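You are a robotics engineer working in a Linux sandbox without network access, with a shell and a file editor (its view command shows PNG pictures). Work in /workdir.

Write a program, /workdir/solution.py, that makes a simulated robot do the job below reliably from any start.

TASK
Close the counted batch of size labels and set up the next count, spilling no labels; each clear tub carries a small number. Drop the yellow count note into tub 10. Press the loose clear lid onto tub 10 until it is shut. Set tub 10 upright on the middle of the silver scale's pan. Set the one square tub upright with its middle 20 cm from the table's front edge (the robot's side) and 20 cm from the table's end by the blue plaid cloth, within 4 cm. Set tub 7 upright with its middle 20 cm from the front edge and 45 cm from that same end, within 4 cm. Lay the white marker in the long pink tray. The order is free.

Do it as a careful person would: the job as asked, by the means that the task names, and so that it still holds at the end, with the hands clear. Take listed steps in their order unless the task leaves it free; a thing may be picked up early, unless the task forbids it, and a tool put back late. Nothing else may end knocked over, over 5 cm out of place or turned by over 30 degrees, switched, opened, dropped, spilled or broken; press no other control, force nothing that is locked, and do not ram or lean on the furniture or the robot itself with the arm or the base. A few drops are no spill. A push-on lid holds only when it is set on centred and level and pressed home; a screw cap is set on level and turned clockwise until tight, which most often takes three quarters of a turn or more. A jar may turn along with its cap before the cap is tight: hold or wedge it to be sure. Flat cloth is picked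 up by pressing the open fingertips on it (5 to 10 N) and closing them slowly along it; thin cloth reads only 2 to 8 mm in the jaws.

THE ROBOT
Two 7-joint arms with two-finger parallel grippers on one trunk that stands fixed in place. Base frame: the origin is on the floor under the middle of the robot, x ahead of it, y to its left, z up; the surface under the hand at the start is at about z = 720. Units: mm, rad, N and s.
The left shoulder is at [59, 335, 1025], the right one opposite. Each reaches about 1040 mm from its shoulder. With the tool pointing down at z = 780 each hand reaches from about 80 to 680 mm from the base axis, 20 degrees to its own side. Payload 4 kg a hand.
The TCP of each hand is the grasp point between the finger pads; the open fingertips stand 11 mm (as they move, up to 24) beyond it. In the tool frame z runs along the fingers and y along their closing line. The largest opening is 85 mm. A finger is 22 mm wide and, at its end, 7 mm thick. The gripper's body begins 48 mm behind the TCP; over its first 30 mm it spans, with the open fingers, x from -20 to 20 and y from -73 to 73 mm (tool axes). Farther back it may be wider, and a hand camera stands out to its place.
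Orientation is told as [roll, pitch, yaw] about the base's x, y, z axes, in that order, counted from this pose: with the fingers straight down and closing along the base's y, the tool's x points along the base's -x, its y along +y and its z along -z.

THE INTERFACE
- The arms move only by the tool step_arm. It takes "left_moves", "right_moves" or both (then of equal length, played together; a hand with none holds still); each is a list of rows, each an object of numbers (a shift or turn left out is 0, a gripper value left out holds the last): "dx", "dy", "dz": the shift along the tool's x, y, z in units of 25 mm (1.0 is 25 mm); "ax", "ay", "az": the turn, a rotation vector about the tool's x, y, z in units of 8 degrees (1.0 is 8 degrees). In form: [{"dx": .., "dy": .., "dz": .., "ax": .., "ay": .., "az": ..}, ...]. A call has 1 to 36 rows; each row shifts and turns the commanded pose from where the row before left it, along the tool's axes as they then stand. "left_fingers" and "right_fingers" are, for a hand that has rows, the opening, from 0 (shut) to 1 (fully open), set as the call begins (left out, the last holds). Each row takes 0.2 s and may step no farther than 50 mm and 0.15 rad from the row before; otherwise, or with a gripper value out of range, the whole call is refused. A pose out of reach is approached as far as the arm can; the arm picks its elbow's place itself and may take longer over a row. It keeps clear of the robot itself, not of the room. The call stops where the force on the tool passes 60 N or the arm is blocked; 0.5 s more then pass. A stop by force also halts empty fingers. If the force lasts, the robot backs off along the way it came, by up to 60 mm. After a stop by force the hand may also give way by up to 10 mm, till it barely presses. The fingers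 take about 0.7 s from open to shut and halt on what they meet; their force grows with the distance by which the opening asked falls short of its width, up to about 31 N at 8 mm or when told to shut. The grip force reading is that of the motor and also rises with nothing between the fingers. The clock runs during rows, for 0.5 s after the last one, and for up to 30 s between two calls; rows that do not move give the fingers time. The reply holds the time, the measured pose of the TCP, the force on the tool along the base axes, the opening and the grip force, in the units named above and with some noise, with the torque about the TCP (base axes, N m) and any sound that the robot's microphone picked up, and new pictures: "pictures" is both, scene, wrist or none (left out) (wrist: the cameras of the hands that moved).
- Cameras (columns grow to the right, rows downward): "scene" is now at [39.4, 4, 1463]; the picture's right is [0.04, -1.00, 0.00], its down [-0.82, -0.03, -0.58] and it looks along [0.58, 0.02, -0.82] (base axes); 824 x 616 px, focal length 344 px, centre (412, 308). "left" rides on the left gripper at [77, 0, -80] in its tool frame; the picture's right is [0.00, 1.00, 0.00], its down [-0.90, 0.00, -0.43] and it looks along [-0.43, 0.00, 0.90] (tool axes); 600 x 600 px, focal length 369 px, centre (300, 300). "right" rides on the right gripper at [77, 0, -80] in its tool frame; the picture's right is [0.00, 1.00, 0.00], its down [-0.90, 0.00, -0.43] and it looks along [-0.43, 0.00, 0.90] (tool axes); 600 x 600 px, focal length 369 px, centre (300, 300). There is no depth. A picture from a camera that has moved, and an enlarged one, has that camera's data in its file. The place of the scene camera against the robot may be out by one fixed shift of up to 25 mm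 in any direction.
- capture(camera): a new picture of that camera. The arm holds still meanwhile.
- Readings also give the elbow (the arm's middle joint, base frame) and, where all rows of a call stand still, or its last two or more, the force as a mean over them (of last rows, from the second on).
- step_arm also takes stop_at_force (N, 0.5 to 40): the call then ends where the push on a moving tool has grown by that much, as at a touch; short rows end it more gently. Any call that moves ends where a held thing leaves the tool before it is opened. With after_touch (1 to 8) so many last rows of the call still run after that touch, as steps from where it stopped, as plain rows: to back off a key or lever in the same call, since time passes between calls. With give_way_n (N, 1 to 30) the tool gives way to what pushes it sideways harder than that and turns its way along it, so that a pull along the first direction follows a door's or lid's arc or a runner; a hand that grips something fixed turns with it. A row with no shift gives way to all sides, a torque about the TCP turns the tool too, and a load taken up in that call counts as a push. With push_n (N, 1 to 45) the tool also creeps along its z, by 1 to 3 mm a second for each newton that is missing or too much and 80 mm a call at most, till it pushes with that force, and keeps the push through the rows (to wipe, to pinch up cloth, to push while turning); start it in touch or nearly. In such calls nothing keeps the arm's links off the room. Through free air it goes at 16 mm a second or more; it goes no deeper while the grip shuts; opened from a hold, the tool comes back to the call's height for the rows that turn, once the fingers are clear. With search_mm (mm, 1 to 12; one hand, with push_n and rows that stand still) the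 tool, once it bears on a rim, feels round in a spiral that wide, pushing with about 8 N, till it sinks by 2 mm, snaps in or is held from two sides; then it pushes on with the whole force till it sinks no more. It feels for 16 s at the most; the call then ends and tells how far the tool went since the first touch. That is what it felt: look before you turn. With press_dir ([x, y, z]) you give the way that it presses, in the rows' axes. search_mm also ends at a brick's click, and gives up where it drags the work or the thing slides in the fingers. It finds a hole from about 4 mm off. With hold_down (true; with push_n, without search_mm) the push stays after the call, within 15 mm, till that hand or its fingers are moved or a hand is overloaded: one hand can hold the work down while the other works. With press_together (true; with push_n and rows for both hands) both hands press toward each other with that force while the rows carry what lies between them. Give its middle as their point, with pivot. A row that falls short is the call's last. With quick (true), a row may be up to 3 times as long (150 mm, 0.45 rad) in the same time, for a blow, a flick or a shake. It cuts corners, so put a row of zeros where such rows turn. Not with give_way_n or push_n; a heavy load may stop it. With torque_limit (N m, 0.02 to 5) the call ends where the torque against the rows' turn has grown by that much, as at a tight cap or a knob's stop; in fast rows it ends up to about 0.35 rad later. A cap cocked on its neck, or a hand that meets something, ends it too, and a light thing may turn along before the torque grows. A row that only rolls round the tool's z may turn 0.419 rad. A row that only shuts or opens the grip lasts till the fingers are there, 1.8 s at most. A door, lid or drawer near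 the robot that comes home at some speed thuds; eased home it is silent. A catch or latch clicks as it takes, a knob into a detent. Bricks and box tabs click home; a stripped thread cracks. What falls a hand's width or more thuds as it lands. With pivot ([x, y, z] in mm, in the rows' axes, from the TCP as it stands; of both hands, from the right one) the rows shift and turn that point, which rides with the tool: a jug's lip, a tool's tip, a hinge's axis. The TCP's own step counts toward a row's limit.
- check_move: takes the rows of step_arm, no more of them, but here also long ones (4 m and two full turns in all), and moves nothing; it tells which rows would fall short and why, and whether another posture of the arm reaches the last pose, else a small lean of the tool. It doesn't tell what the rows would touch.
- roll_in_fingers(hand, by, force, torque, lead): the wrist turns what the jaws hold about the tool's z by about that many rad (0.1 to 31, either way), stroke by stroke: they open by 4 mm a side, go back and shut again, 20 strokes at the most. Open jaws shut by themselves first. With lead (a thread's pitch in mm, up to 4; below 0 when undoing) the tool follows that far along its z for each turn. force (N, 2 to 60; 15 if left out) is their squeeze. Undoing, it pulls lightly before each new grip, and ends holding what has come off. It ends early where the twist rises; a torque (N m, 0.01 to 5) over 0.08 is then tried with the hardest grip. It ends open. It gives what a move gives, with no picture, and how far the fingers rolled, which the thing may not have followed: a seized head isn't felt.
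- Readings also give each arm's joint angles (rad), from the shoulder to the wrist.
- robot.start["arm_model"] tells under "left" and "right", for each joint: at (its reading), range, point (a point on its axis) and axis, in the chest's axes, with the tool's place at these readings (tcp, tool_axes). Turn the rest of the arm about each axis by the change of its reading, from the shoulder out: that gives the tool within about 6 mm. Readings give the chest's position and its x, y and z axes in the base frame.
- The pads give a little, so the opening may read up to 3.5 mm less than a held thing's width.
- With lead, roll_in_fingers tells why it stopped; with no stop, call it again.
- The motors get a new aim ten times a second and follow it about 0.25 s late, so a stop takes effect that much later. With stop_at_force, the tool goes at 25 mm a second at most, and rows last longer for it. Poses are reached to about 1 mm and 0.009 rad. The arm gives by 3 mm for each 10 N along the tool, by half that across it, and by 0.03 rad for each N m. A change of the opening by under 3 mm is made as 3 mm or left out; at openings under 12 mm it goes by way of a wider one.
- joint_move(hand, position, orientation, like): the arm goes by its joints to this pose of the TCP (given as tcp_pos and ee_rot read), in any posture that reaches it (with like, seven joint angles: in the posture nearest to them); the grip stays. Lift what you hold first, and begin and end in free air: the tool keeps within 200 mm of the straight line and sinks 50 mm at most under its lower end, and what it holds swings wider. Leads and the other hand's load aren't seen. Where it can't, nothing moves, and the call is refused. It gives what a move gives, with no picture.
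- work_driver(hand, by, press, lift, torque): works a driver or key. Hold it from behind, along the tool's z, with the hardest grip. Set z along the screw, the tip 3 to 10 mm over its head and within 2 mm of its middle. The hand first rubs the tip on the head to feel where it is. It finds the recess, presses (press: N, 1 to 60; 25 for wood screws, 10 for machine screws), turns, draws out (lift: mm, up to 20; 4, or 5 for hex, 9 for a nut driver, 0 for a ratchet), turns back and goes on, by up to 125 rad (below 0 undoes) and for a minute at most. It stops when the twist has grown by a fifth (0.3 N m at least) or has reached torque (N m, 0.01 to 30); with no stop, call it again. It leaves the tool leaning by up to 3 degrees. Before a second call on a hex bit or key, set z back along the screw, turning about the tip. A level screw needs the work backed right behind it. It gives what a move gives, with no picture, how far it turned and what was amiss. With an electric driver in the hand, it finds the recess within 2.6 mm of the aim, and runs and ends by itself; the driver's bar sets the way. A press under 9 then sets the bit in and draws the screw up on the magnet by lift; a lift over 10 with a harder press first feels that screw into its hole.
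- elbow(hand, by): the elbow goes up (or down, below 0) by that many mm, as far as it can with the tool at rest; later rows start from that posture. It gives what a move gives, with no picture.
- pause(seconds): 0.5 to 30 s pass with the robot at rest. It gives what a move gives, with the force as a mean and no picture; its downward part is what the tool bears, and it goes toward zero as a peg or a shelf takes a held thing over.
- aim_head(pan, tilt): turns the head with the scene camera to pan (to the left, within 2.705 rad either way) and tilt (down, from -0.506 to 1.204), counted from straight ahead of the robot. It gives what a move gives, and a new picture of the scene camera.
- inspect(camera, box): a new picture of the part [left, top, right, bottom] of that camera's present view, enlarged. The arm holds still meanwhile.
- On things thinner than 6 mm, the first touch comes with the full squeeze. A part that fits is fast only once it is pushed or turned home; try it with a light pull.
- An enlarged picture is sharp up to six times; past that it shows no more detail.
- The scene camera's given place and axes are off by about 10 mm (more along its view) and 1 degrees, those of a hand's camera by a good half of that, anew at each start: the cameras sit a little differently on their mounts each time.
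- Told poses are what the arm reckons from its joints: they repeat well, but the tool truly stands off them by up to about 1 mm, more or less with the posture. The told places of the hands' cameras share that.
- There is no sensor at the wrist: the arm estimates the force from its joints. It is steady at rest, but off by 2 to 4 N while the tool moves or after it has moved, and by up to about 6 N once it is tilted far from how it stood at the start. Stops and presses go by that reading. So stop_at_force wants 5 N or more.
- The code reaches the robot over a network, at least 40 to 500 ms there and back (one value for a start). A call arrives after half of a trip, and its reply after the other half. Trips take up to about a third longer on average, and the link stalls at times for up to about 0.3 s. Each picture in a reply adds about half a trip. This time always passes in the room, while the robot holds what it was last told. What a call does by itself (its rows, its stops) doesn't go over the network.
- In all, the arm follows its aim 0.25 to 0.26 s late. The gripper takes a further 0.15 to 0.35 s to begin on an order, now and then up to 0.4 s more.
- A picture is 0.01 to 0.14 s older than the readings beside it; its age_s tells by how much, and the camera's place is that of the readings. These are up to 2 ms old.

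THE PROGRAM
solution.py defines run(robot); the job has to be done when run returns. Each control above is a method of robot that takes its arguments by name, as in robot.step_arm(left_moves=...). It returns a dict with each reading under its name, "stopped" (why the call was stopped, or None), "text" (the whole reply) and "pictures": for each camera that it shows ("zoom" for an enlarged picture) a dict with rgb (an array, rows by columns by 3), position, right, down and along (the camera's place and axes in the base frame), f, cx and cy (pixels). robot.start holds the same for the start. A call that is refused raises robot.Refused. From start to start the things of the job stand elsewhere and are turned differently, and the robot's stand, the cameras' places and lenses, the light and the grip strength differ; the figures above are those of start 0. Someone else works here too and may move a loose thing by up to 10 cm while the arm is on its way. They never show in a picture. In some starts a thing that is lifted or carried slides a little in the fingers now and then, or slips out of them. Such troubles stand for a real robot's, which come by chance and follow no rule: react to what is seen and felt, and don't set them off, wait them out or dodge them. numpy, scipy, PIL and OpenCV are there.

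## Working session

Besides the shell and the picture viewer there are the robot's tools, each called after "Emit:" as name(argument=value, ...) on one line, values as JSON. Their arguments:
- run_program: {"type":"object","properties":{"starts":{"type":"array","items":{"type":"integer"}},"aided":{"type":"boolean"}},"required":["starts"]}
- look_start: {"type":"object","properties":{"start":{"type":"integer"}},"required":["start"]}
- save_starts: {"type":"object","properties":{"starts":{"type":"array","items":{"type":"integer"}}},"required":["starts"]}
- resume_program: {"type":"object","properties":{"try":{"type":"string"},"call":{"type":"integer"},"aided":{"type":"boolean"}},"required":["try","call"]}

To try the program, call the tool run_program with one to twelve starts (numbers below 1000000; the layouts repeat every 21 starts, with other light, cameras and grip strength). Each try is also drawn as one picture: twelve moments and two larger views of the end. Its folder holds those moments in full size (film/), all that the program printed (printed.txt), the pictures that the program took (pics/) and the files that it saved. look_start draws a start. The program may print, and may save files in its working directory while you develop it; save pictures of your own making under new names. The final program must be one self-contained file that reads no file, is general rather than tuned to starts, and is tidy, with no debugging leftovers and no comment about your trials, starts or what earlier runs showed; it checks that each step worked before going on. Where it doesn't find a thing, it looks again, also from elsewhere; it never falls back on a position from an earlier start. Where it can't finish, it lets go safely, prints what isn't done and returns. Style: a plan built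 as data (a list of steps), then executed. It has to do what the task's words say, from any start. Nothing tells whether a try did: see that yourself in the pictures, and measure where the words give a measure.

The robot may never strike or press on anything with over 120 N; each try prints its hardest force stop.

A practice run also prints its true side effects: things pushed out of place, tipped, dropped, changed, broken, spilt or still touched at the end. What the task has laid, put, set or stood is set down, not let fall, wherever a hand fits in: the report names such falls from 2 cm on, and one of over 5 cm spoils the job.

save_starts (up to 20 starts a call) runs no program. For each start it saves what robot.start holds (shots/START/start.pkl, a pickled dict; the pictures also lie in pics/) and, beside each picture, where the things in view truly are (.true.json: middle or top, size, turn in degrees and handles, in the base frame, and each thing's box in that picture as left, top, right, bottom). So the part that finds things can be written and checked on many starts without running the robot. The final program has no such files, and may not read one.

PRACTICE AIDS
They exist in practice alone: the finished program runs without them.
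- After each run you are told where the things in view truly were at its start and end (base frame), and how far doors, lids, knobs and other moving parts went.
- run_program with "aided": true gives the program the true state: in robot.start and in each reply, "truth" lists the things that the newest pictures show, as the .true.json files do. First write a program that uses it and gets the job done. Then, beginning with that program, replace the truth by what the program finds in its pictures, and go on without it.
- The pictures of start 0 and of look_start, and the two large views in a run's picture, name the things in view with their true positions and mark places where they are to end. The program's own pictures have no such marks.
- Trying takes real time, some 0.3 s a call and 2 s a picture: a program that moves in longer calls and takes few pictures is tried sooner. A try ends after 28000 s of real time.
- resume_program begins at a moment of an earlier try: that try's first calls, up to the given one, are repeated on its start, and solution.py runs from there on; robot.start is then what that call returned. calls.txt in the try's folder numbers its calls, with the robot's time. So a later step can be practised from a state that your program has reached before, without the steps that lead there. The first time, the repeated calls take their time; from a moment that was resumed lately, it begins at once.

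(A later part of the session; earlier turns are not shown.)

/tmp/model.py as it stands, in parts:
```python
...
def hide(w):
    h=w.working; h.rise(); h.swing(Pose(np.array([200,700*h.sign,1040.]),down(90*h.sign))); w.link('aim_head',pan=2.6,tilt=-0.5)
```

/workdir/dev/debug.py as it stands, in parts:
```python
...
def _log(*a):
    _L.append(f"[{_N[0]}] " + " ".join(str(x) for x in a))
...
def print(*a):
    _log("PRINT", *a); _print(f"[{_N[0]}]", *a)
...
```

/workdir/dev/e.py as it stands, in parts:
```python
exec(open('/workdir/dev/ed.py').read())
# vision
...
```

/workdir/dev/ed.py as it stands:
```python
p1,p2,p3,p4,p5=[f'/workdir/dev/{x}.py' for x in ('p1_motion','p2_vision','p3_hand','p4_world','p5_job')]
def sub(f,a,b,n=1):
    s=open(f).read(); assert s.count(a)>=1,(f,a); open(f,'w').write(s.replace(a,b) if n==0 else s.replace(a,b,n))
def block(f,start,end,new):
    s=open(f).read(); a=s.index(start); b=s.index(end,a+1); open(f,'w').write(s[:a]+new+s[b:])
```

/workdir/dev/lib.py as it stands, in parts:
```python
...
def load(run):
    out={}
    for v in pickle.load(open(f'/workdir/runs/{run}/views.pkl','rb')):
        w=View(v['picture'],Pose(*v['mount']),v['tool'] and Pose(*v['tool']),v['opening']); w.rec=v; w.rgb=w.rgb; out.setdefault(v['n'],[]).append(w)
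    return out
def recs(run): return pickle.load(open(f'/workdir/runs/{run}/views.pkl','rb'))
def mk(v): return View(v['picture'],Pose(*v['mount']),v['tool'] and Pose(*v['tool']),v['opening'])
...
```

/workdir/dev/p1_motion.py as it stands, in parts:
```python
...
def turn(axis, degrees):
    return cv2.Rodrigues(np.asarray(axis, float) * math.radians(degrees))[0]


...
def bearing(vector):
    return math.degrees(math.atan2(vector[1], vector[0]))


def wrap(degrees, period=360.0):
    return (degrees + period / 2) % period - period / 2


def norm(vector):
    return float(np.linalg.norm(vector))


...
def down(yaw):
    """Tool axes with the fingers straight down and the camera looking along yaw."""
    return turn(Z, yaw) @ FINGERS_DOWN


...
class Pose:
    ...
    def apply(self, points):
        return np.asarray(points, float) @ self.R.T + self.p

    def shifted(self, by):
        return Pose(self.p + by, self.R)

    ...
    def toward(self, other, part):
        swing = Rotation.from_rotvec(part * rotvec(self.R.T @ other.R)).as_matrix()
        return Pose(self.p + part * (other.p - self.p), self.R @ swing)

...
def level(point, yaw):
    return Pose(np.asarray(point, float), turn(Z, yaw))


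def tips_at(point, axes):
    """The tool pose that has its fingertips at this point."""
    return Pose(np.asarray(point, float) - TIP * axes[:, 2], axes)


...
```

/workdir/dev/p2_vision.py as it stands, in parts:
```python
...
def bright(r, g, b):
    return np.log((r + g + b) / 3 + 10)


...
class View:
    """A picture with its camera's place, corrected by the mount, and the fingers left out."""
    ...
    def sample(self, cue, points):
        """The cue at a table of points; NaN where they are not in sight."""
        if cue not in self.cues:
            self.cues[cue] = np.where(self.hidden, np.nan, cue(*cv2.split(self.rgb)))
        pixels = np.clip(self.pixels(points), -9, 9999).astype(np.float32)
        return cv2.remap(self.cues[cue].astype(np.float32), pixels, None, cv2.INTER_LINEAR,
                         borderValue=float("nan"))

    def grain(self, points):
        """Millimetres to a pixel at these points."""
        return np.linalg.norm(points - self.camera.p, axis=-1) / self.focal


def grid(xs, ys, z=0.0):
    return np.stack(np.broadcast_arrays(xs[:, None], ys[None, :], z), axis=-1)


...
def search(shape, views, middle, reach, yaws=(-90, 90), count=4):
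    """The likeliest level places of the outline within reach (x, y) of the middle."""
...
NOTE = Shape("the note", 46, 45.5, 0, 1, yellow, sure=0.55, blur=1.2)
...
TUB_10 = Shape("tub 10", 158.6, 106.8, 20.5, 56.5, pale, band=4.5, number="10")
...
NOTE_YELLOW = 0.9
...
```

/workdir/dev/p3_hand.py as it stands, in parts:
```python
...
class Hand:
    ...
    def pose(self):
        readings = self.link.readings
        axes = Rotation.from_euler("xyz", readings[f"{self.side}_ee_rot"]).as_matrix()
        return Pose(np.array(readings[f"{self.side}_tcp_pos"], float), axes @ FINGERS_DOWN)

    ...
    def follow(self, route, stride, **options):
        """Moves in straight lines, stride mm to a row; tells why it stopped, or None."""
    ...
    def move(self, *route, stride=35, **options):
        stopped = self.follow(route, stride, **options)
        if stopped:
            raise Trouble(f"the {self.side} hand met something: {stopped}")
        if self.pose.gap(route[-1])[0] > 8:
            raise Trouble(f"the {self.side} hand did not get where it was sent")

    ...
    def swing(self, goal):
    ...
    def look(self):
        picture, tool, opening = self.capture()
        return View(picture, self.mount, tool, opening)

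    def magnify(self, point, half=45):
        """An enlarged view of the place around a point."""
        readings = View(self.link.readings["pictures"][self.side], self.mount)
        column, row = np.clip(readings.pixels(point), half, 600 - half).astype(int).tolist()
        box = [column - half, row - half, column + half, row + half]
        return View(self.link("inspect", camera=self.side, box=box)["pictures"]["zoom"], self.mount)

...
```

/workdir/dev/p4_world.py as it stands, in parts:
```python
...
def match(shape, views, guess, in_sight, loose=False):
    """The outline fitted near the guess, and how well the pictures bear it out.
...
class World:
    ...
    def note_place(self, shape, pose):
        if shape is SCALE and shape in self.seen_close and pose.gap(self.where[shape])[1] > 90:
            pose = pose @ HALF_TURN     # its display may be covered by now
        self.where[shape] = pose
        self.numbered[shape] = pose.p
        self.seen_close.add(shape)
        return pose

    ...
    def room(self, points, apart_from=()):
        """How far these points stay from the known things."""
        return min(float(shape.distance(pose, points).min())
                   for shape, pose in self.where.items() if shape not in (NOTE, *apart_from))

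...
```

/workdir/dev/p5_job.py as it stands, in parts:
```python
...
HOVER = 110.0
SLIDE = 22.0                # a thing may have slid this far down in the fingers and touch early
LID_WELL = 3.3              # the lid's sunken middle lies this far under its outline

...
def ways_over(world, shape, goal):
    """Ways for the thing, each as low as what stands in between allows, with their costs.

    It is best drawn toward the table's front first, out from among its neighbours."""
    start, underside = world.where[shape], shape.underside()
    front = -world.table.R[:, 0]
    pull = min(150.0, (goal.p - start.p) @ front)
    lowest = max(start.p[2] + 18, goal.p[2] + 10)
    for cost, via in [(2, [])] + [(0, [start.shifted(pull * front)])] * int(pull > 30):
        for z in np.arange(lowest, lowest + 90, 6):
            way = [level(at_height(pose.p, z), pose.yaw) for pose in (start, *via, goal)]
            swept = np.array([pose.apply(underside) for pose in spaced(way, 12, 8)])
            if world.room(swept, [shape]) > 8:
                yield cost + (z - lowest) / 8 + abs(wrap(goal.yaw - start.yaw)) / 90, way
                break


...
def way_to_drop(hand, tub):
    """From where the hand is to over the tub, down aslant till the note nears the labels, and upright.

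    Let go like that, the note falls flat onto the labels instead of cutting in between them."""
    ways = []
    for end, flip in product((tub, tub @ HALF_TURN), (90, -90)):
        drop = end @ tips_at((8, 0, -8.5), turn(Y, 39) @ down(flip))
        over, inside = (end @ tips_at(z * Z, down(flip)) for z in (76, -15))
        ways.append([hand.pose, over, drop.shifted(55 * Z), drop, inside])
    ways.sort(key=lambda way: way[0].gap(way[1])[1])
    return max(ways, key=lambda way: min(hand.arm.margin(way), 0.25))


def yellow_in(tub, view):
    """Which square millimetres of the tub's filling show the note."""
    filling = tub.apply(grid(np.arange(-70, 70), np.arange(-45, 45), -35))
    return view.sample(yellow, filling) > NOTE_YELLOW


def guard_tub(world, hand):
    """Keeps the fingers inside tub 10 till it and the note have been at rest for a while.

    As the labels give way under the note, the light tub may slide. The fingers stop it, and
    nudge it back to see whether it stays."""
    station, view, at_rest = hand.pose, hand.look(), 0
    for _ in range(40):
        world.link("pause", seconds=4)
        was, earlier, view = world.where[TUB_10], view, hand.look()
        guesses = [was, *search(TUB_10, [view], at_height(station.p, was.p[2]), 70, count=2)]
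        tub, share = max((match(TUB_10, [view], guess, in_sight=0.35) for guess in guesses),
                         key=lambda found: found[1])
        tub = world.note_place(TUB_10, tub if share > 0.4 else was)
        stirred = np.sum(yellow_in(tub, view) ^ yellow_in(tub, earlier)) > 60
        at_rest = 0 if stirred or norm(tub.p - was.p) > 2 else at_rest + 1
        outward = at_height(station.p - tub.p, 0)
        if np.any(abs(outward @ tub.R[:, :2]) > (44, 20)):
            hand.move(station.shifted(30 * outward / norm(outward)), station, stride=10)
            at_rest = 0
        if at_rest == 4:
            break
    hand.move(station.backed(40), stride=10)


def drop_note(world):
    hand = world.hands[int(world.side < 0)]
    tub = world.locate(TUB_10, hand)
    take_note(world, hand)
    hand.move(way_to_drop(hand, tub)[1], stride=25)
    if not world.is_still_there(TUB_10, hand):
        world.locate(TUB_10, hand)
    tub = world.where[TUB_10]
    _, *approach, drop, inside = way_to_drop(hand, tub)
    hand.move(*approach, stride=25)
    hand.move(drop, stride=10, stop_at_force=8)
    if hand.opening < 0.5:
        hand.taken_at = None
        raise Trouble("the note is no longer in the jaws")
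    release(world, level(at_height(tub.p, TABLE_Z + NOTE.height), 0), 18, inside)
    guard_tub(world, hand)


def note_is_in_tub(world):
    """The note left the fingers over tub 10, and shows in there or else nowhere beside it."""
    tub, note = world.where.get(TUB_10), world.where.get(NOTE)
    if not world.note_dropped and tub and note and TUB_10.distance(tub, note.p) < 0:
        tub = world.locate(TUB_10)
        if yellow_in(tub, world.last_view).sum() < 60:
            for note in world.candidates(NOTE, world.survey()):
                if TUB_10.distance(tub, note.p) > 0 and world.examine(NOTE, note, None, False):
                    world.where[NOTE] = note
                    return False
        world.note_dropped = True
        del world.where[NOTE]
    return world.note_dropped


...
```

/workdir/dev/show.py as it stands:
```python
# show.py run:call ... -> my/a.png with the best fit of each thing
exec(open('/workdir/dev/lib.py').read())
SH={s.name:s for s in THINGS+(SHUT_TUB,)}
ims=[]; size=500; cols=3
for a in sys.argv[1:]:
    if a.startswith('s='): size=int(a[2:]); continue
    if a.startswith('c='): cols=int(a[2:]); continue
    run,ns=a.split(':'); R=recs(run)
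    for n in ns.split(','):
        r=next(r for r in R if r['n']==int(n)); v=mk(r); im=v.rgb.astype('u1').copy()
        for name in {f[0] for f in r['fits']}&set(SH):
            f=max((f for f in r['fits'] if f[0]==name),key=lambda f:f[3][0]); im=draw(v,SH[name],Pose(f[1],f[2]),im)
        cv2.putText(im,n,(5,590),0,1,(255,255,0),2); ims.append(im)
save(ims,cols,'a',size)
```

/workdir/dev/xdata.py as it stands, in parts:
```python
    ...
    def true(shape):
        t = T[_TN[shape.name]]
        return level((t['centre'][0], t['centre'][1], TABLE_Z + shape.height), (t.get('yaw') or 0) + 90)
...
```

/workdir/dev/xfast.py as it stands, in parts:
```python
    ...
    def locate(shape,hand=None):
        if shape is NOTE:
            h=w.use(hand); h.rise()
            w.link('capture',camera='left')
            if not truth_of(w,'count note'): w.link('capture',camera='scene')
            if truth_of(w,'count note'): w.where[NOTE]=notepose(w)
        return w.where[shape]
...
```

```bash
cd /workdir && cat > dev/q18.py <<'EOF'
exec(open('/workdir/dev/lib.py').read())
R=recs(sys.argv[1]); a,b=int(sys.argv[2]),int(sys.argv[3]); prev=None
for r in R:
    if not a<=r['n']<=b: continue
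    v=mk(r); n=r['truth'].get('count note'); t=r['truth'].get('number 10 tub')
    if prev is not None:
        d=abs(cv2.blur(v.rgb-prev.rgb,(3,3))).max(axis=2)
        f=max((f for f in r['fits'] if f[0]=='tub 10'),key=lambda f:f[3][0]*f[3][1]); tub=Pose(f[1],f[2])
        ya,yb=yellow_in(tub,v),yellow_in(tub,prev)
        lg=abs(cv2.blur(np.log(v.rgb.mean(2)+20)-np.log(prev.rgb.mean(2)+20),(3,3)))
        print(r['n'],int((d>40).sum()),'log',int((lg>0.25).sum()),int((lg>0.4).sum()),'xor',(ya^yb).sum(),'of',ya.sum(),t and (t['centre'][:2],t['yaw']),n and np.array(n['own_corners']).astype(int).ravel().tolist())
    prev=v
EOF
python3 dev/q18.py 045_start2019 2 27
```

```text
4 124115 log 114450 86191 xor 1064 of 238 ([335.0, 72.0], -101.0) [318, 34, 736, 279, 55, 733, 301, 95, 736, 339, 74, 739]
7 69137 log 67207 53664 xor 119 of 129 ([350.0, 84.0], -97.0) [336, 45, 735, 296, 64, 732, 316, 106, 736, 355, 86, 739]
9 1894 log 2329 1601 xor 61 of 101 ([350.0, 84.0], -97.0) [335, 45, 735, 296, 65, 733, 316, 106, 737, 355, 86, 739]
11 1370 log 2192 1124 xor 23 of 104 ([350.0, 84.0], -97.0) [336, 45, 735, 296, 65, 732, 317, 106, 738, 356, 86, 740]
13 1039 log 1602 681 xor 15 of 113 ([350.0, 84.0], -97.0) [336, 45, 735, 296, 65, 733, 317, 106, 737, 356, 86, 740]
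15 15332 log 20488 11435 xor 99 of 356 ([350.0, 82.0], -97.0) [337, 45, 733, 297, 63, 733, 317, 105, 738, 356, 86, 739]
17 3409 log 6501 4116 xor 133 of 345 ([350.0, 82.0], -97.0) [340, 45, 732, 300, 62, 733, 318, 104, 739, 358, 86, 739]
19 5993 log 11039 7539 xor 212 of 299 ([350.0, 82.0], -97.0) [345, 43, 731, 304, 61, 729, 322, 102, 739, 362, 84, 741]
21 317 log 1067 311 xor 25 of 309 ([350.0, 82.0], -97.0) [344, 43, 731, 304, 61, 729, 322, 102, 738, 362, 84, 741]
23 104 log 340 79 xor 25 of 303 ([350.0, 82.0], -97.0) [345, 43, 731, 304, 60, 729, 322, 102, 739, 362, 84, 741]
25 113 log 494 170 xor 18 of 292 ([350.0, 82.0], -97.0) [345, 43, 731, 304, 61, 729, 322, 102, 739, 362, 84, 741]
27 0 log 4 0 xor 9 of 286 ([350.0, 82.0], -97.0) [345, 43, 731, 304, 61, 729, 322, 102, 739, 362, 84, 741]
```

```bash
cd /workdir && python3 - <<'EOF'
exec(open('/workdir/dev/ed.py').read())
sub(p5,'''        over, inside = (end @ tips_at(z * Z, down(flip)) for z in (76, -15))
        ways.append([hand.pose, over, drop.shifted(55 * Z), drop, inside])
''','''        inside = end @ tips_at(-15 * Z, down(flip) @ turn(Y, 22))
        ways.append([hand.pose, end @ tips_at(76 * Z, down(flip)), drop.shifted(55 * Z), drop, inside])
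''')
block(p5,'def yellow_in(tub, view):','def drop_note(world):','''def guard_tub(world, hand):
    """Keeps the fingers inside tub 10 till it and what is in it have come to rest.

    While the labels give way under the note, the light tub may slide. The fingers stop it, and
    nudge it back to see whether it stays."""
    station, tub = hand.pose, world.where[TUB_10]
    home = tub.p
    for _ in range(6):
        views, at_rest = hand.wait_for_rest()
        guesses = search(TUB_10, views, home, 70, (tub.yaw - 44, tub.yaw + 44), count=2)
        tub = max((match(TUB_10, views, guess, in_sight=0.35) for guess in (tub, *guesses)),
                  key=lambda found: found[1])[0]
        outward = home - tub.p
        if np.any(abs(outward @ tub.R[:, :2]) > (44, 20)):
            hand.move(station.shifted(30 * outward / norm(outward)), station, stride=10)
        elif at_rest:
            break
    world.note_place(TUB_10, tub)
    hand.move(station.shifted(40 * Z), stride=10)


''')
sub(p5,'''        if yellow_in(tub, world.last_view).sum() < 60:
''','''        floor = tub.apply(grid(np.arange(-70, 70), np.arange(-45, 45), -35))
        if np.sum(world.last_view.sample(yellow, floor) > NOTE_YELLOW) < 60:
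''')
sub(p5,"down aslant till the note nears the labels, and upright.","aslant down to near the labels, and upright there.")
sub(p3,'''    def magnify(self, point, half=45):''','''    def wait_for_rest(self):
        """Waits a minute at most for the picture to stay the same; gives it, and whether it did."""
        earlier, same = self.look(), 0
        for _ in range(15):
            self.link("pause", seconds=4)
            view = self.look()
            earlier, same = (view, 0) if view.differs_from(earlier) else (earlier, same + 1)
            if same == 4:
                break
        return [view], same == 4

    def magnify(self, point, half=45):''')
sub(p2,'''    def grain(self, points):''','''    def differs_from(self, other):
        """Whether more than a speck has changed against another picture from the same place."""
        change = cv2.blur(bright(*cv2.split(self.rgb)) - bright(*cv2.split(other.rgb)), (3, 3))
        return np.sum(abs(change - np.median(change)) > 0.45) > 450

    def grain(self, points):''')
EOF
cat >> dev/debug.py <<'EOF'
def _differs(self, other):
    change = cv2.blur(bright(*cv2.split(self.rgb)) - bright(*cv2.split(other.rgb)), (3, 3))
    n = _T.get('count note'); t = _T.get('number 10 tub')
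    _log('   change', np.sum(abs(change - np.median(change)) > 0.45), (t['centre'][:2], t['yaw']) if t else '', [int(c[2]) - 720 for c in n['own_corners']] if n else '')
    return _dif(self, other)
_dif = View.differs_from; View.differs_from = _differs
EOF
cat > /tmp/x.py <<'EOF'
def exp(w):
    h=w.working=w.hands[0]; tub=w.note_place(TUB_10,level((377,97.8,776.5),-5.7)); w.carried=(NOTE,None)
    a=bearing(-h.pose.R[:,2]); flip=90 if wrap(h.pose.facing-a)>0 else -90
    inside=level(tub.p,a)@tips_at(-15*Z,down(flip)@turn(Y,22))
    h.move(inside,stride=10)
    guard_tub(w,h); w.locate(TUB_10); hide(w)
EOF
dev/xr.sh /tmp/x.py 037_start2019
```

```text
(no output)
```

Emit:
resume_program(try="037_start2019", call=76, aided=true)

```text
start 2019: the program ran to its end; ended at 269 s after 35 calls; force stops 0; side effects: none; picture: runs/046_start2019/film.png
truly, at the start (base frame, mm): count note middle [490.0, 310.0, 721.0], its own corners [[461.0, 323.0, 722.0], [476.0, 282.0, 722.0], [519.0, 297.0, 720.0], [504.0, 338.0, 720.0]], 100% lying open; number 10 tub middle [378.0, 97.0, 749.0], turned -96.0 degrees; kitchen scale pan top [438.0, -250.0, 738.0], turned -90.0 degrees; marker pen middle [684.0, 58.0, 727.0], turned -37.0 degrees; pen tray top [575.0, -185.0, 724.0], turned -90.0 degrees; number 7 tub middle [778.0, -34.0, 742.0], turned -101.0 degrees; square number 8 tub middle [700.0, 256.0, 756.0], turned -90.0 degrees; long pink tray middle [575.0, -185.0, 725.0], turned -90.0 degrees; tub lid middle [450.0, -70.0, 723.0], turned -90.0 degrees; kitchen scale middle [420.0, -250.0, 729.0], turned -90.0 degrees; count slip middle [576.0, -3.0, 724.0], its own corners [[565.0, 5.0, 725.0], [570.0, -16.0, 725.0], [588.0, -12.0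, 725.0], [583.0, 10.0, 725.0]], 100% lying open; tape tag middle [633.0, 10.0, 721.0], turned -72.0 degrees; filled mailing bag middle [670.0, -363.0, 765.0]; kitchen scale tare button middle [334.0, -305.0, 739.0], slid to -0.0 (shut 0.0, open 2.0); xxxl size label middle [648.0, 293.0, 727.0], its own corners [[653.0, 306.0, 725.0], [639.0, 304.0, 725.0], [642.0, 280.0, 727.0], [656.0, 282.0, 728.0]], 100% lying open; xxxl size label middle [655.0, 286.0, 730.0], its own corners [[659.0, 272.0, 731.0], [668.0, 282.0, 733.0], [652.0, 299.0, 728.0], [642.0, 289.0, 728.0]], 100% lying open
truly, at the end (base frame, mm): count note middle [336.0, 108.0, 733.0], its own corners [[336.0, 76.0, 732.0], [305.0, 106.0, 724.0], [335.0, 139.0, 735.0], [366.0, 109.0, 743.0]], 100% lying open; number 10 tub middle [361.0, 106.0, 749.0], turned -116.0 degrees; kitchen scale middle [420.0, -250.0, 729.0], turned -90.0 degrees; filled mailing bag middle [670.0, -363.0, 765.0]
truly, parts that move: kitchen scale tare button slides from 0 (shut) to 2 (open) mm: -0 at the start, -0 to -0 on the way, -0 at the end
calls 35 cpu 1
```

```bash
cd /workdir && dev/lg.sh 046_start2019 0 170
```

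```text
[1] l 18 [376.5 88.6 784] [0 22 -95] w 18.5 
[4] change 91004 ([335.0, 115.0], -114.0) [17, 10, 14, 21]
[6] change 17806 ([335.0, 116.0], -114.0) [19, 5, 10, 23]
[8] change 16798 ([335.0, 116.0], -114.0) [11, 4, 15, 22]
[10] change 5862 ([335.0, 116.0], -114.0) [13, 4, 14, 23]
[12] change 21 ([335.0, 116.0], -114.0) [13, 4, 14, 23]
[14] change 18 ([335.0, 116.0], -114.0) [13, 4, 14, 23]
[16] change 21 ([335.0, 116.0], -114.0) [13, 4, 14, 23]
[18] change 21 ([335.0, 116.0], -114.0) [13, 4, 14, 23]
[18] fit tub 10 [334.5 116.2 776.5] yaw -24.1 s 1.00 v 0.35 ERR [-0.5 0.2] -0.1 truez 749.0 
[19] l 6 [376 88.7 783.5] [0 22 -95] w 18.5 
[22] change 77 ([361.0, 106.0], -116.0) [12, 4, 15, 23]
[24] change 126 ([361.0, 106.0], -116.0) [12, 4, 15, 23]
[26] change 137 ([361.0, 106.0], -116.0) [12, 4, 15, 23]
[28] change 176 ([361.0, 106.0], -116.0) [12, 4, 15, 23]
[28] fit tub 10 [361 107 776.5] yaw -25.7 s 1.00 v 0.37 ERR [0 1] 0.3 truez 749.0 
[29] l 5 [375.9 88.9 824.9] [0 22 -95] w 18.5 
[30] l 3 [374 66.5 899.6] [0 22 -95] w 18.5 
[31] joint l 0 [351.6 54.1 909.4] [0 15 -100] w 18.5 
[32] l 1 f1.0 [351.6 54.1 909.3] [0 15 -100] w 85.3 
[33] fit tub 10 [360.9 107.5 776.5] yaw -25.6 s 1.00 v 1.00 ERR [-0.1 1.5] 0.4 truez 749.0 
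[34] joint l 0 [200.2 699.4 1040.2] [0 0 90] w 85.3 
```

```bash
cd /workdir && cat > dev/q19.py <<'EOF'
import re,glob,sys,os
import numpy as np
for d in sorted(glob.glob('/workdir/runs/%s*_start*'%(sys.argv[1] if len(sys.argv)>1 else '0'))):
    f=d+'/log.txt'
    if not os.path.exists(f): continue
    L=open(f).read().split('\n'); t=0; last={}; out=[]; best={}
    if len(L)<300: continue
    for l in L:
        m=re.match(r'\[(\d+)\] survey (.*?) \[(.*?)\]',l)
        if m: last[m[2]]=(int(m[1]),np.array(m[3].split(),float)[:2])
        m=re.match(r'\[(\d+)\] +fit (.*?) \[(.*?)\] yaw ([-\d.]+) tilt \S+ s ([\d.]+) v ([\d.]+)',l)
        if m and float(m[5])>0.72 and float(m[6])>0.5:
            k=(int(m[1]),m[2])
            if k not in best or best[k][0]<float(m[5]): best[k]=(float(m[5]),np.array(m[3].split(),float)[:2])
        if 'PRINT' in l and 'All steps' not in l: out.append(l.replace('PRINT ','')[:110])
    moves=[]
    for (n,name),(s,p) in sorted(best.items(),key=lambda e:e[0]):
        if name in last and 12<np.linalg.norm(p-last[name][1])<108: moves.append(f'{name}:{last[name][0]}-{n}:{np.round(p-last[name][1]).astype(int).tolist()}')
        last[name]=(n,p)
    print(os.path.basename(d),moves,out[:5])
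EOF
python3 dev/q19.py
```

```text
013_start8 ['the tray:116-121:[-2, -47]', 'the tray:121-123:[3, 48]', 'the tray:521-526:[0, 17]', 'the tray:537-548:[0, -21]'] ["[36] drop the note into tub 10: the note has no free way to the table's end", "[42] drop the note into tub 10: the note has no free way to the table's end", "[48] drop the note into tub 10: the note has no free way to the table's end", "[54] drop the note into tub 10: the note has no free way to the table's end", "[60] drop the note into tub 10: the note has no free way to the table's end"]
014_start8 [] ['[111] press the lid onto tub 10: the right hand did not get where it was sent', '[131] press the lid onto tub 10: tub 10 is no longer where it was', '[152] press the lid onto tub 10: tub 10 is no longer where it was', '[215] set tub 7 in its place: the place for tub 7 is taken', '[230] press the lid onto tub 10: tub 10 is no longer where it was']
015_start0 ['the square tub:27-297:[-90, -2]', 'tub 10 with its lid:295-423:[8, 101]'] ['[295] set tub 10 on the scale: no hand can bring tub 10 with its lid to its place', '[302] set the square tub in its place: the square tub is no longer where it was', '[378] set tub 7 in its place: tub 7 is no longer where it was', '[390] set tub 7 in its place: tub 7 is no longer where it was', '[402] set tub 7 in its place: tub 7 is no longer where it was']
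015_start8 ['tub 10:64-79:[22, -37]', 'tub 10:104-131:[-12, 34]', 'the lid:137-210:[1, -15]', 'tub 10 with its lid:348-350:[29, 21]', 'tub 10 with its lid:350-352:[-26, -24]', 'tub 10 with its lid:358-360:[51, 1]', 'tub 10 with its lid:360-362:[-52, -1]', 'tub 10 with its lid:366-368:[22, -21]', 'tub 10 with its lid:368-370:[-23, 23]', 'tub 10 with its lid:370-372:[51, -2]', 'tub 10 with its lid:372-374:[-51, 1]'] ['[96] press the lid onto tub 10: what the right hand held has left its fingers', '[119] press the lid onto tub 10: tub 10 is no longer where it was', '[144] press the lid onto tub 10: what the right hand held has left its fingers', '[206] set tub 7 in its place: the place for tub 7 is taken', '[376] set tub 10 on the scale: tub 10 with its lid is not to be seen']
021_start17 [] ['[227] set tub 10 on the scale: the scale is not to be seen', '[257] set tub 7 in its place: the place for tub 7 is taken', '[334] set tub 10 on the scale: the scale is not to be seen', '[340] set tub 7 in its place: the place for tub 7 is taken', '[342] Not done: set tub 10 on the scale.']
021_start4 ['the note:112-122:[-1, 17]', 'the square tub:27-211:[1, -34]', 'the square tub:211-214:[0, 35]', 'tub 10:274-276:[26, -29]'] ['[177] drop the note into tub 10: tub 10 is not to be seen', '[237] set tub 7 in its place: the place for tub 7 is taken', '[282] drop the note into tub 10: tub 10 is not to be seen', '[295] set tub 7 in its place: the place for tub 7 is taken', '[297] Not done: drop the note into tub 10.']
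033_start2 ['the square tub:35-185:[97, -36]'] []
033_start5 ['the square tub:35-181:[97, -36]'] ['[235] set the square tub in its place: no hand can bring the square tub to its place', '[374] set the square tub in its place: no hand can bring the square tub to its place', '[379] Not done: set the square tub in its place.']
033_start6 ['the square tub:35-186:[94, -22]'] []
035_start1051 ['tub 10:87-114:[-17, 23]', 'the square tub:221-233:[-86, 3]'] ['[102] press the lid onto tub 10: tub 10 is no longer where it was', '[227] set the square tub in its place: what the left hand held has left its fingers']
035_start1058 ['tub 10:72-81:[27, 9]'] ['[181] set tub 10 on the scale: tub 10 with its lid is no longer where it was', '[189] set tub 10 on the scale: tub 10 with its lid is no longer where it was', '[197] set tub 10 on the scale: tub 10 with its lid is no longer where it was', '[266] set tub 10 on the scale: tub 10 with its lid is no longer where it was']
035_start1059 ['the square tub:189-206:[5, -13]'] ['[198] set the square tub in its place: the left hand met something on its way down']
037_start2019 [] ['[128] press the lid onto tub 10: tub 10 is not to be seen', '[185] set tub 7 in its place: the place for tub 7 is taken', '[230] press the lid onto tub 10: tub 10 is not to be seen', '[241] set tub 7 in its place: the place for tub 7 is taken', '[288] press the lid onto tub 10: tub 10 is not to be seen']
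037_start2022 [] ['[122] drop the note into tub 10: tub 10 is not to be seen', '[179] set tub 7 in its place: the place for tub 7 is taken', '[219] drop the note into tub 10: tub 10 is not to be seen', '[231] set tub 7 in its place: the place for tub 7 is taken', '[280] drop the note into tub 10: tub 10 is not to be seen']
037_start2026 ['the lid:92-105:[-2, -16]'] ['[99] press the lid onto tub 10: what the right hand held has left its fingers']
```

```bash
cd /workdir && dev/lg.sh 035_start1051 74 104; python3 dev/show.py 035_start1051:81,87,102 s=500 c=3
```

```text
[74] l 6 s8 [475.3 112.5 786.6] [39 0 -166] w 1.3 F [-0.1, -0.4, 0.8] 
[75] l 1 f0.21 [475.4 112.5 786.8] [39 0 -166] w 18.3 
[76] l 1 [475.3 112.5 786.7] [39 0 -166] w 18.3 
[77] l 3 [471 130.5 810.5] [39 0 -166] w 18.3 
[78] l 4 [461.4 168 899.8] [39 0 -166] w 18.3 
[79] joint l 0 [431.4 70.6 909.4] [0 15 -160] w 18.3 
[80] l 1 f1.0 [431.4 70.5 909.6] [0 15 -160] w 85.3 
[81] fit tub 10 [481.3 88.8 776.5] yaw -75.6 s 0.99 v 1.00 
[81] ===== press the lid onto tub 10
[82] joint l 0 [450.2 -88.3 899.8] [0 15 -160] w 85.3 
[83] l 2 [450.9 -88.3 856.9] [0 15 -160] w 85.3 
[84] fit the lid [499.9 -69.4 724] yaw 0.1 s 1.00 v 1.00 
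[85] l 3 [441.1 -91.7 900.1] [0 15 -160] w 85.3 
[86] joint l 0 [430.9 70.8 909.4] [0 15 -160] w 85.3 
[87] fit tub 10 [481.4 88.9 776.5] yaw -75.6 s 0.99 v 1.00 
[88] joint l 0 [399.9 519.8 1040.4] [0 0 90] w 85.3 
[89] joint r 0 [499.9 -118.8 900] [0 0 -180] w 85.3 
[90] r 1 f0.31 [499.9 -118.9 900] [0 0 -180] w 26.0 
[91] r 2 [499.6 -119.4 854.7] [0 0 180] w 26.0 
[92] fit the lid [499.9 -69.4 724] yaw 0.1 s 1.00 v 0.88 
[93] r 3 [500.4 -119.1 780.1] [0 0 -180] w 26.0 
[94] r 3 s8 [499.6 -118.9 750.4] [0 0 -180] w 26.0 F [0.9, -1.8, 0.1] 
[95] r 5 s5 [500.4 -119.6 745.6] [-1 0 180] w 26.0 F [0.2, -0.8, 1.1] TOUCH5
[96] r 1 [500.4 -119.6 745.6] [-1 0 180] w 26.0 
[97] r 1 f0.0 [500.5 -119.6 746.4] [0 0 180] w 12.0 
[98] r 1 [500.4 -119.5 746.4] [0 0 180] w 12.0 
[99] r 9 [500 -118.5 816.3] [-1 0 180] w 12.0 
[100] r 16 [432.6 76.1 818] [-1 1 104] w 12.0 
[101] r 3 [417.5 47.4 844.3] [0 0 104] w 12.0 
[102] fit tub 10 [480.1 87.7 776.5] yaw -74.2 s 0.12 v 0.51 
[102] fit the lid [463.2 59.5 822.1] yaw -75.8 tilt 0.8 s 0.81 v 0.33 
[102] PRINT press the lid onto tub 10: tub 10 is no longer where it was
[103] r 21 s8 [500 -120.2 843.8] [0 0 180] w 12.0 F [0.1, -0.5, -0.2] 
[104] r 33 s5 [499.6 -120 767.1] [0 0 180] w 11.6 F [0.1, -1.8, 1.1] TOUCH28
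```

```bash
cd /workdir && cat > /tmp/x.py <<'EOF'
def exp(w):
    h=w.working=w.hands[1]
    def s(tag):
        w.link('capture',camera='scene'); t=_T.get('number 10 tub'); n=_T.get('count note')
        print(tag,w.link.readings['time_s'],h.pose.p,t and (t['centre'],t['yaw']),n and [int(c[2])-720 for c in n['own_corners']])
    s('a'); a=h.pose; b=Pose(np.array([432.6,76.1,818]),down(104))
    for k in range(1,7): h.follow([a.toward(b,k/6)],20); s(k)
    w.link('aim_head',pan=2.6,tilt=-0.5)
EOF
dev/xr.sh /tmp/x.py 035_start1051
```

```text
(no output)
```

Emit:
resume_program(try="035_start1051", call=99, aided=true)

```text
start 1051: the program ran to its end; ended at 229 s after 14 calls; force stops 0; side effects: tub stock/cap is still touched; picture: runs/047_start1051/film.png
truly, at the start (base frame, mm): count note middle [540.0, 310.0, 721.0], its own corners [[511.0, 323.0, 722.0], [526.0, 282.0, 722.0], [569.0, 297.0, 720.0], [554.0, 338.0, 720.0]], 100% lying open; number 10 tub middle [482.0, 89.0, 749.0], turned 14.0 degrees; kitchen scale pan top [488.0, -250.0, 738.0], turned -90.0 degrees; marker pen middle [734.0, 58.0, 727.0], turned -37.0 degrees; pen tray top [625.0, -185.0, 724.0], turned -90.0 degrees; number 7 tub middle [828.0, -34.0, 742.0], turned -101.0 degrees; square number 8 tub middle [750.0, 256.0, 756.0], turned -90.0 degrees; kitchen scale middle [470.0, -250.0, 729.0], turned -90.0 degrees; tub lid middle [500.0, -70.0, 723.0], turned -90.0 degrees; kitchen scale tare button middle [384.0, -305.0, 739.0], slid to -0.0 (shut 0.0, open 2.0); long pink tray middle [625.0, -185.0, 725.0], turned -90.0 degrees; xxxl size label middle [692.0, 232.0, 728.0], its own corners [[699.0, 244.0, 730.0], [686.0, 243.0, 725.0],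 [685.0, 220.0, 726.0], [698.0, 220.0, 733.0]], 100% lying open; xxxl size label middle [700.0, 264.0, 729.0], its own corners [[709.0, 274.0, 730.0], [695.0, 277.0, 729.0], [691.0, 253.0, 728.0], [704.0, 251.0, 730.0]], 100% lying open; xxxl size label middle [698.0, 293.0, 727.0], its own corners [[703.0, 306.0, 725.0], [689.0, 304.0, 725.0], [692.0, 280.0, 727.0], [706.0, 282.0, 728.0]], 100% lying open; xxxl size label middle [705.0, 286.0, 730.0], its own corners [[709.0, 272.0, 731.0], [718.0, 282.0, 733.0], [702.0, 299.0, 728.0], [692.0, 289.0, 728.0]], 100% lying open; xxxl size label middle [698.0, 224.0, 729.0], its own corners [[694.0, 237.0, 727.0], [707.0, 235.0, 731.0], [703.0, 211.0, 731.0], [690.0, 213.0, 728.0]], 100% lying open
truly, at the end (base frame, mm): count note middle [480.0, 123.0, 745.0], its own corners [[465.0, 150.0, 755.0], [453.0, 108.0, 752.0], [494.0, 97.0, 736.0], [507.0, 139.0, 739.0]], 100% lying open; number 10 tub middle [469.0, 128.0, 755.0], turned 6.0 degrees; marker pen middle [734.0, 58.0, 727.0], turned -37.0 degrees; number 7 tub middle [828.0, -34.0, 742.0], turned -101.0 degrees; square number 8 tub middle [750.0, 256.0, 756.0], turned -90.0 degrees; tub lid middle [478.0, 88.0, 788.0], turned -167.0 degrees; count slip middle [626.0, -3.0, 724.0], its own corners [[615.0, 5.0, 725.0], [620.0, -16.0, 725.0], [638.0, -12.0, 725.0], [633.0, 10.0, 725.0]], 100% lying open; tape tag middle [683.0, 10.0, 721.0], turned -72.0 degrees; xxxl size label middle [692.0, 232.0, 728.0], its own corners [[699.0, 244.0, 730.0], [686.0, 243.0, 725.0], [685.0, 220.0, 726.0], [698.0, 220.0, 733.0]], 100% lying open; xxxl size label middle [698.0, 224.0, 729.0], its own corners [[694.0, 237.0, 727.0], [707.0, 235.0, 731.0], [703.0, 211.0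, 731.0], [690.0, 213.0, 728.0]], 100% lying open; xxxl size label middle [706.0, 215.0, 727.0], its own corners [[715.0, 225.0, 728.0], [702.0, 228.0, 726.0], [697.0, 205.0, 726.0], [710.0, 202.0, 727.0]], 100% lying open; xxxl size label middle [719.0, 207.0, 730.0], its own corners [[730.0, 216.0, 730.0], [732.0, 203.0, 730.0], [709.0, 198.0, 729.0], [706.0, 212.0, 731.0]], 100% lying open; xxl size label middle [701.0, 248.0, 727.0], its own corners [[703.0, 234.0, 726.0], [690.0, 240.0, 725.0], [699.0, 262.0, 728.0], [712.0, 256.0, 728.0]], 100% lying open; xxxl size label middle [721.0, 225.0, 730.0], its own corners [[730.0, 236.0, 729.0], [735.0, 223.0, 729.0], [713.0, 214.0, 732.0], [708.0, 228.0, 731.0]], 100% lying open; xxxl size label middle [700.0, 264.0, 729.0], its own corners [[709.0, 274.0, 730.0], [695.0, 277.0, 729.0], [691.0, 253.0, 728.0], [704.0, 251.0, 730.0]], 100% lying open; xxxl size label middle [709.0, 249.0, 729.0], its own corners [[711.0, 235.0, 729.0], [699.0, 240.0, 729.0], [707.0, 263.0, 729.0], [720.0, 257.0, 729.0]], 100% lying open
truly, parts that move: kitchen scale tare button slides from 0 (shut) to 2 (open) mm: -0 at the start, -0 to -0 on the way, -0 at the end
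[1] a 217.6 [ 500.  -118.8  816.3] ([482.0, 88.0, 749.0], 14.0) [28, 24, 16, 20]
[3] 1 219.0 [488.9 -86.6 816.3] ([482.0, 88.0, 749.0], 14.0) [28, 24, 16, 20]
[5] 2 220.5 [477.7 -54.  816.7] ([482.0, 88.0, 749.0], 14.0) [28, 24, 16, 20]
[7] 3 221.9 [466.3 -21.4 817.4] ([482.0, 88.0, 749.0], 14.0) [28, 24, 16, 20]
[9] 4 223.3 [456.9  11.9 820.7] ([481.0, 93.0, 751.0], 15.0) [30, 26, 16, 19]
[11] 5 224.8 [444.2  43.1 818.5] ([473.0, 108.0, 755.0], 13.0) [34, 32, 17, 19]
[13] 6 226.2 [432.1  76.5 817.3] ([469.0, 127.0, 755.0], 6.0) [34, 33, 17, 19]
calls 14 cpu 1
```

```bash
cd /workdir && grep -h "fit the lid .* 8[0-9][0-9]\.[0-9]*\]" runs/03[357]_*/log.txt | cut -c1-150; cat > /tmp/x.py <<'EOF'
def exp(w):
    h=w.working=w.hands[1]
    def s(tag):
        w.link('capture',camera='right'); t=_T.get('tub lid')
        print(tag,w.link.readings['time_s'],h.pose.p,h.opening,t and (t['centre'],t['yaw'],t['tilt'],t['foot_top_z']))
    s('a'); a=h.pose; b=Pose(np.array([432.6,76.1,818]),down(104))
    for k in range(1,5): h.follow([a.toward(b,k/6)],20); s(k)
    h.follow([h.pose.shifted(200*Z)],30); h.swing(Pose(np.array([200,-700,1040.]),down(-90)))
    w.link('aim_head',pan=2.6,tilt=-0.5)
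EOF
dev/xr.sh /tmp/x.py 035_start1051
```

```text
[102]    fit the lid [466.  110.6 824.5] yaw 84.9 tilt 0.4 s 1.00 v 0.31 ERR [ 1.  -0.4] 0.9 truez 823.0 tilt 0
[102]    fit the lid [472.4  60.7 824.5] yaw -78.8 tilt 0.1 s 1.00 v 0.42 ERR [-1.6 -1.3] -0.8 truez 823.0 tilt 0
[102]    fit the lid [549.4 -20.1 824.6] yaw 0.1 tilt 0.6 s 1.00 v 0.29 ERR [ 1.4 -1.1] -0.9 truez 823.0 tilt 1
[101]    fit the lid [521.8 -54.3 824.8] yaw -0.6 tilt 0.1 s 1.00 v 0.31 ERR [-0.2 -1.3] 0.4 truez 823.0 tilt 0
[102]    fit the lid [502.1  44.3 823.8] yaw 22.9 tilt 0.3 s 0.95 v 0.24 ERR [0.1 0.3] -0.1 truez 819.0 tilt 4
[102]    fit the lid [463.2  59.5 822.1] yaw -75.8 tilt 0.8 s 0.81 v 0.33 
[129]    fit the lid [436.7 128.3 824.6] yaw -76.8 tilt 0.1 s 0.95 v 0.28 
[101]    fit the lid [498.2 -55.  824.3] yaw -5.1 tilt 0.4 s 1.00 v 0.29 
[102]    fit the lid [386.9  68.7 824.2] yaw -32.5 tilt 0.1 s 1.00 v 0.33 
[102]    fit the lid [540.8  55.8 824.5] yaw 7.2 tilt 0.1 s 1.00 v 0.36 
[102]    fit the lid [483.4   8.1 824.1] yaw -86.3 tilt 0.3 s 1.00 v 0.24 
[102]    fit the lid [538.1  29.9 824.6] yaw 3.9 tilt 0.3 s 1.00 v 0.24 
[102]    fit the lid [475.3  61.4 824.1] yaw -78.7 tilt 0.3 s 0.95 v 0.28 
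[102]    fit the lid [545.8 -30.1 824.7] yaw -3.8 tilt 0.3 s 1.00 v 0.28 
```

Emit:
resume_program(try="035_start1051", call=99, aided=true)

```text
start 1051: the program ran to its end; ended at 242 s after 12 calls; force stops 0; side effects: tub stock/cap is still touched; picture: runs/048_start1051/film.png
truly, at the start (base frame, mm): count note middle [540.0, 310.0, 721.0], its own corners [[511.0, 323.0, 722.0], [526.0, 282.0, 722.0], [569.0, 297.0, 720.0], [554.0, 338.0, 720.0]], 100% lying open; number 10 tub middle [482.0, 89.0, 749.0], turned 14.0 degrees; kitchen scale pan top [488.0, -250.0, 738.0], turned -90.0 degrees; marker pen middle [734.0, 58.0, 727.0], turned -37.0 degrees; pen tray top [625.0, -185.0, 724.0], turned -90.0 degrees; number 7 tub middle [828.0, -34.0, 742.0], turned -101.0 degrees; square number 8 tub middle [750.0, 256.0, 756.0], turned -90.0 degrees; kitchen scale middle [470.0, -250.0, 729.0], turned -90.0 degrees; tub lid middle [500.0, -70.0, 723.0], turned -90.0 degrees; kitchen scale tare button middle [384.0, -305.0, 739.0], slid to -0.0 (shut 0.0, open 2.0); long pink tray middle [625.0, -185.0, 725.0], turned -90.0 degrees; xxxl size label middle [692.0, 232.0, 728.0], its own corners [[699.0, 244.0, 730.0], [686.0, 243.0, 725.0], [685.0, 220.0, 726.0], [698.0, 220.0, 733.0]], 100% lying open; xxxl size label middle [700.0, 264.0, 729.0], its own corners [[709.0, 274.0, 730.0], [695.0, 277.0, 729.0], [691.0, 253.0, 728.0], [704.0, 251.0, 730.0]], 100% lying open; xxxl size label middle [698.0, 293.0, 727.0], its own corners [[703.0, 306.0, 725.0], [689.0, 304.0, 725.0], [692.0, 280.0, 727.0], [706.0, 282.0, 728.0]], 100% lying open; xxxl size label middle [705.0, 286.0, 730.0], its own corners [[709.0, 272.0,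 731.0], [718.0, 282.0, 733.0], [702.0, 299.0, 728.0], [692.0, 289.0, 728.0]], 100% lying open; xxxl size label middle [698.0, 224.0, 729.0], its own corners [[694.0, 237.0, 727.0], [707.0, 235.0, 731.0], [703.0, 211.0, 731.0], [690.0, 213.0, 728.0]], 100% lying open
truly, at the end (base frame, mm): tub lid middle [151.0, -701.0, 1017.0], turned 0.0 degrees
truly, parts that move: kitchen scale tare button slides from 0 (shut) to 2 (open) mm: -0 at the start, -0 to -0 on the way, -0 at the end
[1] a 217.6 [ 500.  -118.8  816.3] 12.0 ([500.0, -71.0, 793.0], -91.0, 1, [789.0, 797.0])
[3] 1 219.1 [489.  -86.5 816.3] 12.0 ([499.0, -40.0, 793.0], -103.0, 1, [789.0, 797.0])
[5] 2 220.6 [478.1 -54.2 817.7] 12.0 ([499.0, -11.0, 794.0], -116.0, 1, [790.0, 798.0])
[7] 3 222.2 [466.  -21.  816.4] 12.0 ([496.0, 17.0, 793.0], -129.0, 0, [790.0, 797.0])
[9] 4 223.6 [455.3  11.1 817.5] 12.0 ([493.0, 42.0, 794.0], -141.0, 1, [790.0, 798.0])
calls 12 cpu 1
```

```bash
cd /workdir && cat > /tmp/x.py <<'EOF'
def exp(w):
    h=w.working=w.hands[1]
    def s(tag):
        w.link('capture',camera='scene'); t=_T.get('tub lid'); u=_T.get('number 10 tub')
        print(tag,h.pose.p,h.opening,w.link.readings['right_force'],t and (t['centre'],t['yaw'],t['tilt'],t['foot_top_z']),u and (u['centre'],u['tilt']))
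    s('a'); a=h.pose; b=Pose(np.array([432.6,76.1,818]),down(104))
    for k in range(1,7): h.follow([a.toward(b,k/6)],20); s(k)
    h.follow([h.pose.shifted(100*Z)],30); s('up'); h.swing(Pose(np.array([200,-700,1040.]),down(-90)))
    w.link('aim_head',pan=2.6,tilt=-0.5)
EOF
dev/xr.sh /tmp/x.py 035_start1051
```

```text
(no output)
```

Emit:
resume_program(try="035_start1051", call=99, aided=true)

```text
start 1051: the program ran to its end; ended at 246 s after 17 calls; force stops 0; side effects: tub stock/cap is still touched; picture: runs/049_start1051/film.png
truly, at the start (base frame, mm): count note middle [540.0, 310.0, 721.0], its own corners [[511.0, 323.0, 722.0], [526.0, 282.0, 722.0], [569.0, 297.0, 720.0], [554.0, 338.0, 720.0]], 100% lying open; number 10 tub middle [482.0, 89.0, 749.0], turned 14.0 degrees; kitchen scale pan top [488.0, -250.0, 738.0], turned -90.0 degrees; marker pen middle [734.0, 58.0, 727.0], turned -37.0 degrees; pen tray top [625.0, -185.0, 724.0], turned -90.0 degrees; number 7 tub middle [828.0, -34.0, 742.0], turned -101.0 degrees; square number 8 tub middle [750.0, 256.0, 756.0], turned -90.0 degrees; kitchen scale middle [470.0, -250.0, 729.0], turned -90.0 degrees; tub lid middle [500.0, -70.0, 723.0], turned -90.0 degrees; kitchen scale tare button middle [384.0, -305.0, 739.0], slid to -0.0 (shut 0.0, open 2.0); long pink tray middle [625.0, -185.0, 725.0], turned -90.0 degrees; xxxl size label middle [692.0, 232.0, 728.0], its own corners [[699.0, 244.0, 730.0], [686.0, 243.0, 725.0], [685.0, 220.0, 726.0], [698.0, 220.0, 733.0]], 100% lying open; xxxl size label middle [700.0, 264.0, 729.0], its own corners [[709.0, 274.0, 730.0], [695.0, 277.0, 729.0], [691.0, 253.0, 728.0], [704.0, 251.0, 730.0]], 100% lying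 open; xxxl size label middle [698.0, 293.0, 727.0], its own corners [[703.0, 306.0, 725.0], [689.0, 304.0, 725.0], [692.0, 280.0, 727.0], [706.0, 282.0, 728.0]], 100% lying open; xxxl size label middle [705.0, 286.0, 730.0], its own corners [[709.0, 272.0, 731.0], [718.0, 282.0, 733.0], [702.0, 299.0, 728.0], [692.0, 289.0, 728.0]], 100% lying open; xxxl size label middle [698.0, 224.0, 729.0], its own corners [[694.0, 237.0, 727.0], [707.0, 235.0, 731.0], [703.0, 211.0, 731.0], [690.0, 213.0, 728.0]], 100% lying open
truly, at the end (base frame, mm): tub lid middle [152.0, -701.0, 1014.0], turned -1.0 degrees
truly, parts that move: kitchen scale tare button slides from 0 (shut) to 2 (open) mm: -0 at the start, -0 to -0 on the way, -0 at the end
[1] a [ 500.  -118.8  816.3] 12.0 [0.4, -0.1, -0.8] ([500.0, -71.0, 793.0], -91.0, 1, [789.0, 797.0]) ([482.0, 88.0, 749.0], 0)
[3] 1 [489.1 -86.6 816.3] 12.0 [1.2, -2.1, -0.6] ([499.0, -40.0, 793.0], -103.0, 1, [789.0, 797.0]) ([482.0, 88.0, 749.0], 0)
[5] 2 [477.9 -53.5 817.1] 12.0 [0.0, -1.8, 0.1] ([499.0, -10.0, 794.0], -116.0, 1, [790.0, 798.0]) ([482.0, 88.0, 749.0], 0)
[7] 3 [465.7 -21.6 816.9] 12.0 [0.5, -1.6, -0.8] ([495.0, 16.0, 794.0], -128.0, 1, [790.0, 798.0]) ([482.0, 88.0, 749.0], 0)
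[9] 4 [455.4  11.4 817.7] 12.0 [-0.9, -2.4, -1.0] ([493.0, 42.0, 794.0], -141.0, 0, [791.0, 798.0]) ([482.0, 88.0, 749.0], 0)
[11] 5 [444.5  43.3 818. ] 12.0 [1.3, -0.9, 0.2] ([488.0, 65.0, 795.0], -153.0, 0, [791.0, 798.0]) ([482.0, 88.0, 749.0], 0)
[13] 6 [432.1  76.3 817.4] 12.0 [0.4, -1.8, 0.2] ([480.0, 87.0, 794.0], -166.0, 1, [790.0, 798.0]) ([482.0, 88.0, 749.0], 0)
[15] up [431.7  76.1 918.1] 12.0 [1.1, -2.9, -0.7] ([479.0, 88.0, 895.0], -166.0, 1, [891.0, 899.0]) ([482.0, 88.0, 749.0], 0)
calls 17 cpu 1
```

```bash
cd /workdir && python3 - <<'EOF'
exec(open('/workdir/dev/ed.py').read())
sub(p5,'''SLIDE = 22.0                # a thing may have slid this far down in the fingers and touch early
''','''SLIDE = 22.0                # a thing may slide or sag this far down in the fingers
''')
sub(p5,'''            if world.room(swept, [shape]) > 8:
''','''            if world.room(swept - (SLIDE - 8) * Z, [shape]) > 8:
''')
sub(p5,"for z in np.arange(lowest, lowest + 90, 6):","for z in np.arange(lowest, lowest + 100, 4):")
EOF
cat > dev/q20.py <<'EOF'
import re,glob,sys,os,json
import numpy as np
TN={'the note':'count note','the lid':'tub lid','tub 10':'number 10 tub','tub 7':'number 7 tub','the square tub':'square number 8 tub','the scale':'kitchen scale','the tray':'long pink tray','the marker':'marker pen'}
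for d in sorted(glob.glob('/workdir/runs/%s*_start*'%(sys.argv[1] if len(sys.argv)>1 else '0[3-9]'))):
    f=d+'/log.txt'
    if not os.path.exists(f): continue
    log=open(f).read(); n=int(d.split('start')[1])%21; T={}
    for g in glob.glob(f'/workdir/shots/{n}/pics/*.true.json'):
        j=json.load(open(g)); j=j if isinstance(j,list) else j['things']
        T.update({t['name']:t for t in j})
    out=[]
    for m in re.finditer(r'survey (.*?) \[(.*?)\]',log):
        t=T.get(TN[m[1]])
        if t:
            e=np.array(m[2].split(),float)[:2]-t['centre'][:2]
            if np.linalg.norm(e)>(16 if 'marker' in m[1] else 8): out.append((m[1],e.round().tolist()))
    if 'survey' in log: print(os.path.basename(d),out)
EOF
python3 dev/q20.py
```

```text
033_start1 [('the square tub', [155.0, -3.0])]
033_start17 []
033_start2 [('the square tub', [154.0, -5.0])]
033_start4 []
033_start5 [('tub 7', [-334.0, 104.0]), ('the square tub', [155.0, -4.0])]
033_start6 [('the square tub', [156.0, -3.0])]
034_start12 []
034_start13 []
034_start14 []
034_start16 []
034_start18 []
034_start20 []
034_start29 []
035_start1051 []
035_start1055 []
035_start1057 []
035_start1058 []
035_start1059 []
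037_start2016 []
037_start2018 []
037_start2019 []
037_start2020 []
037_start2022 []
037_start2026 []
```

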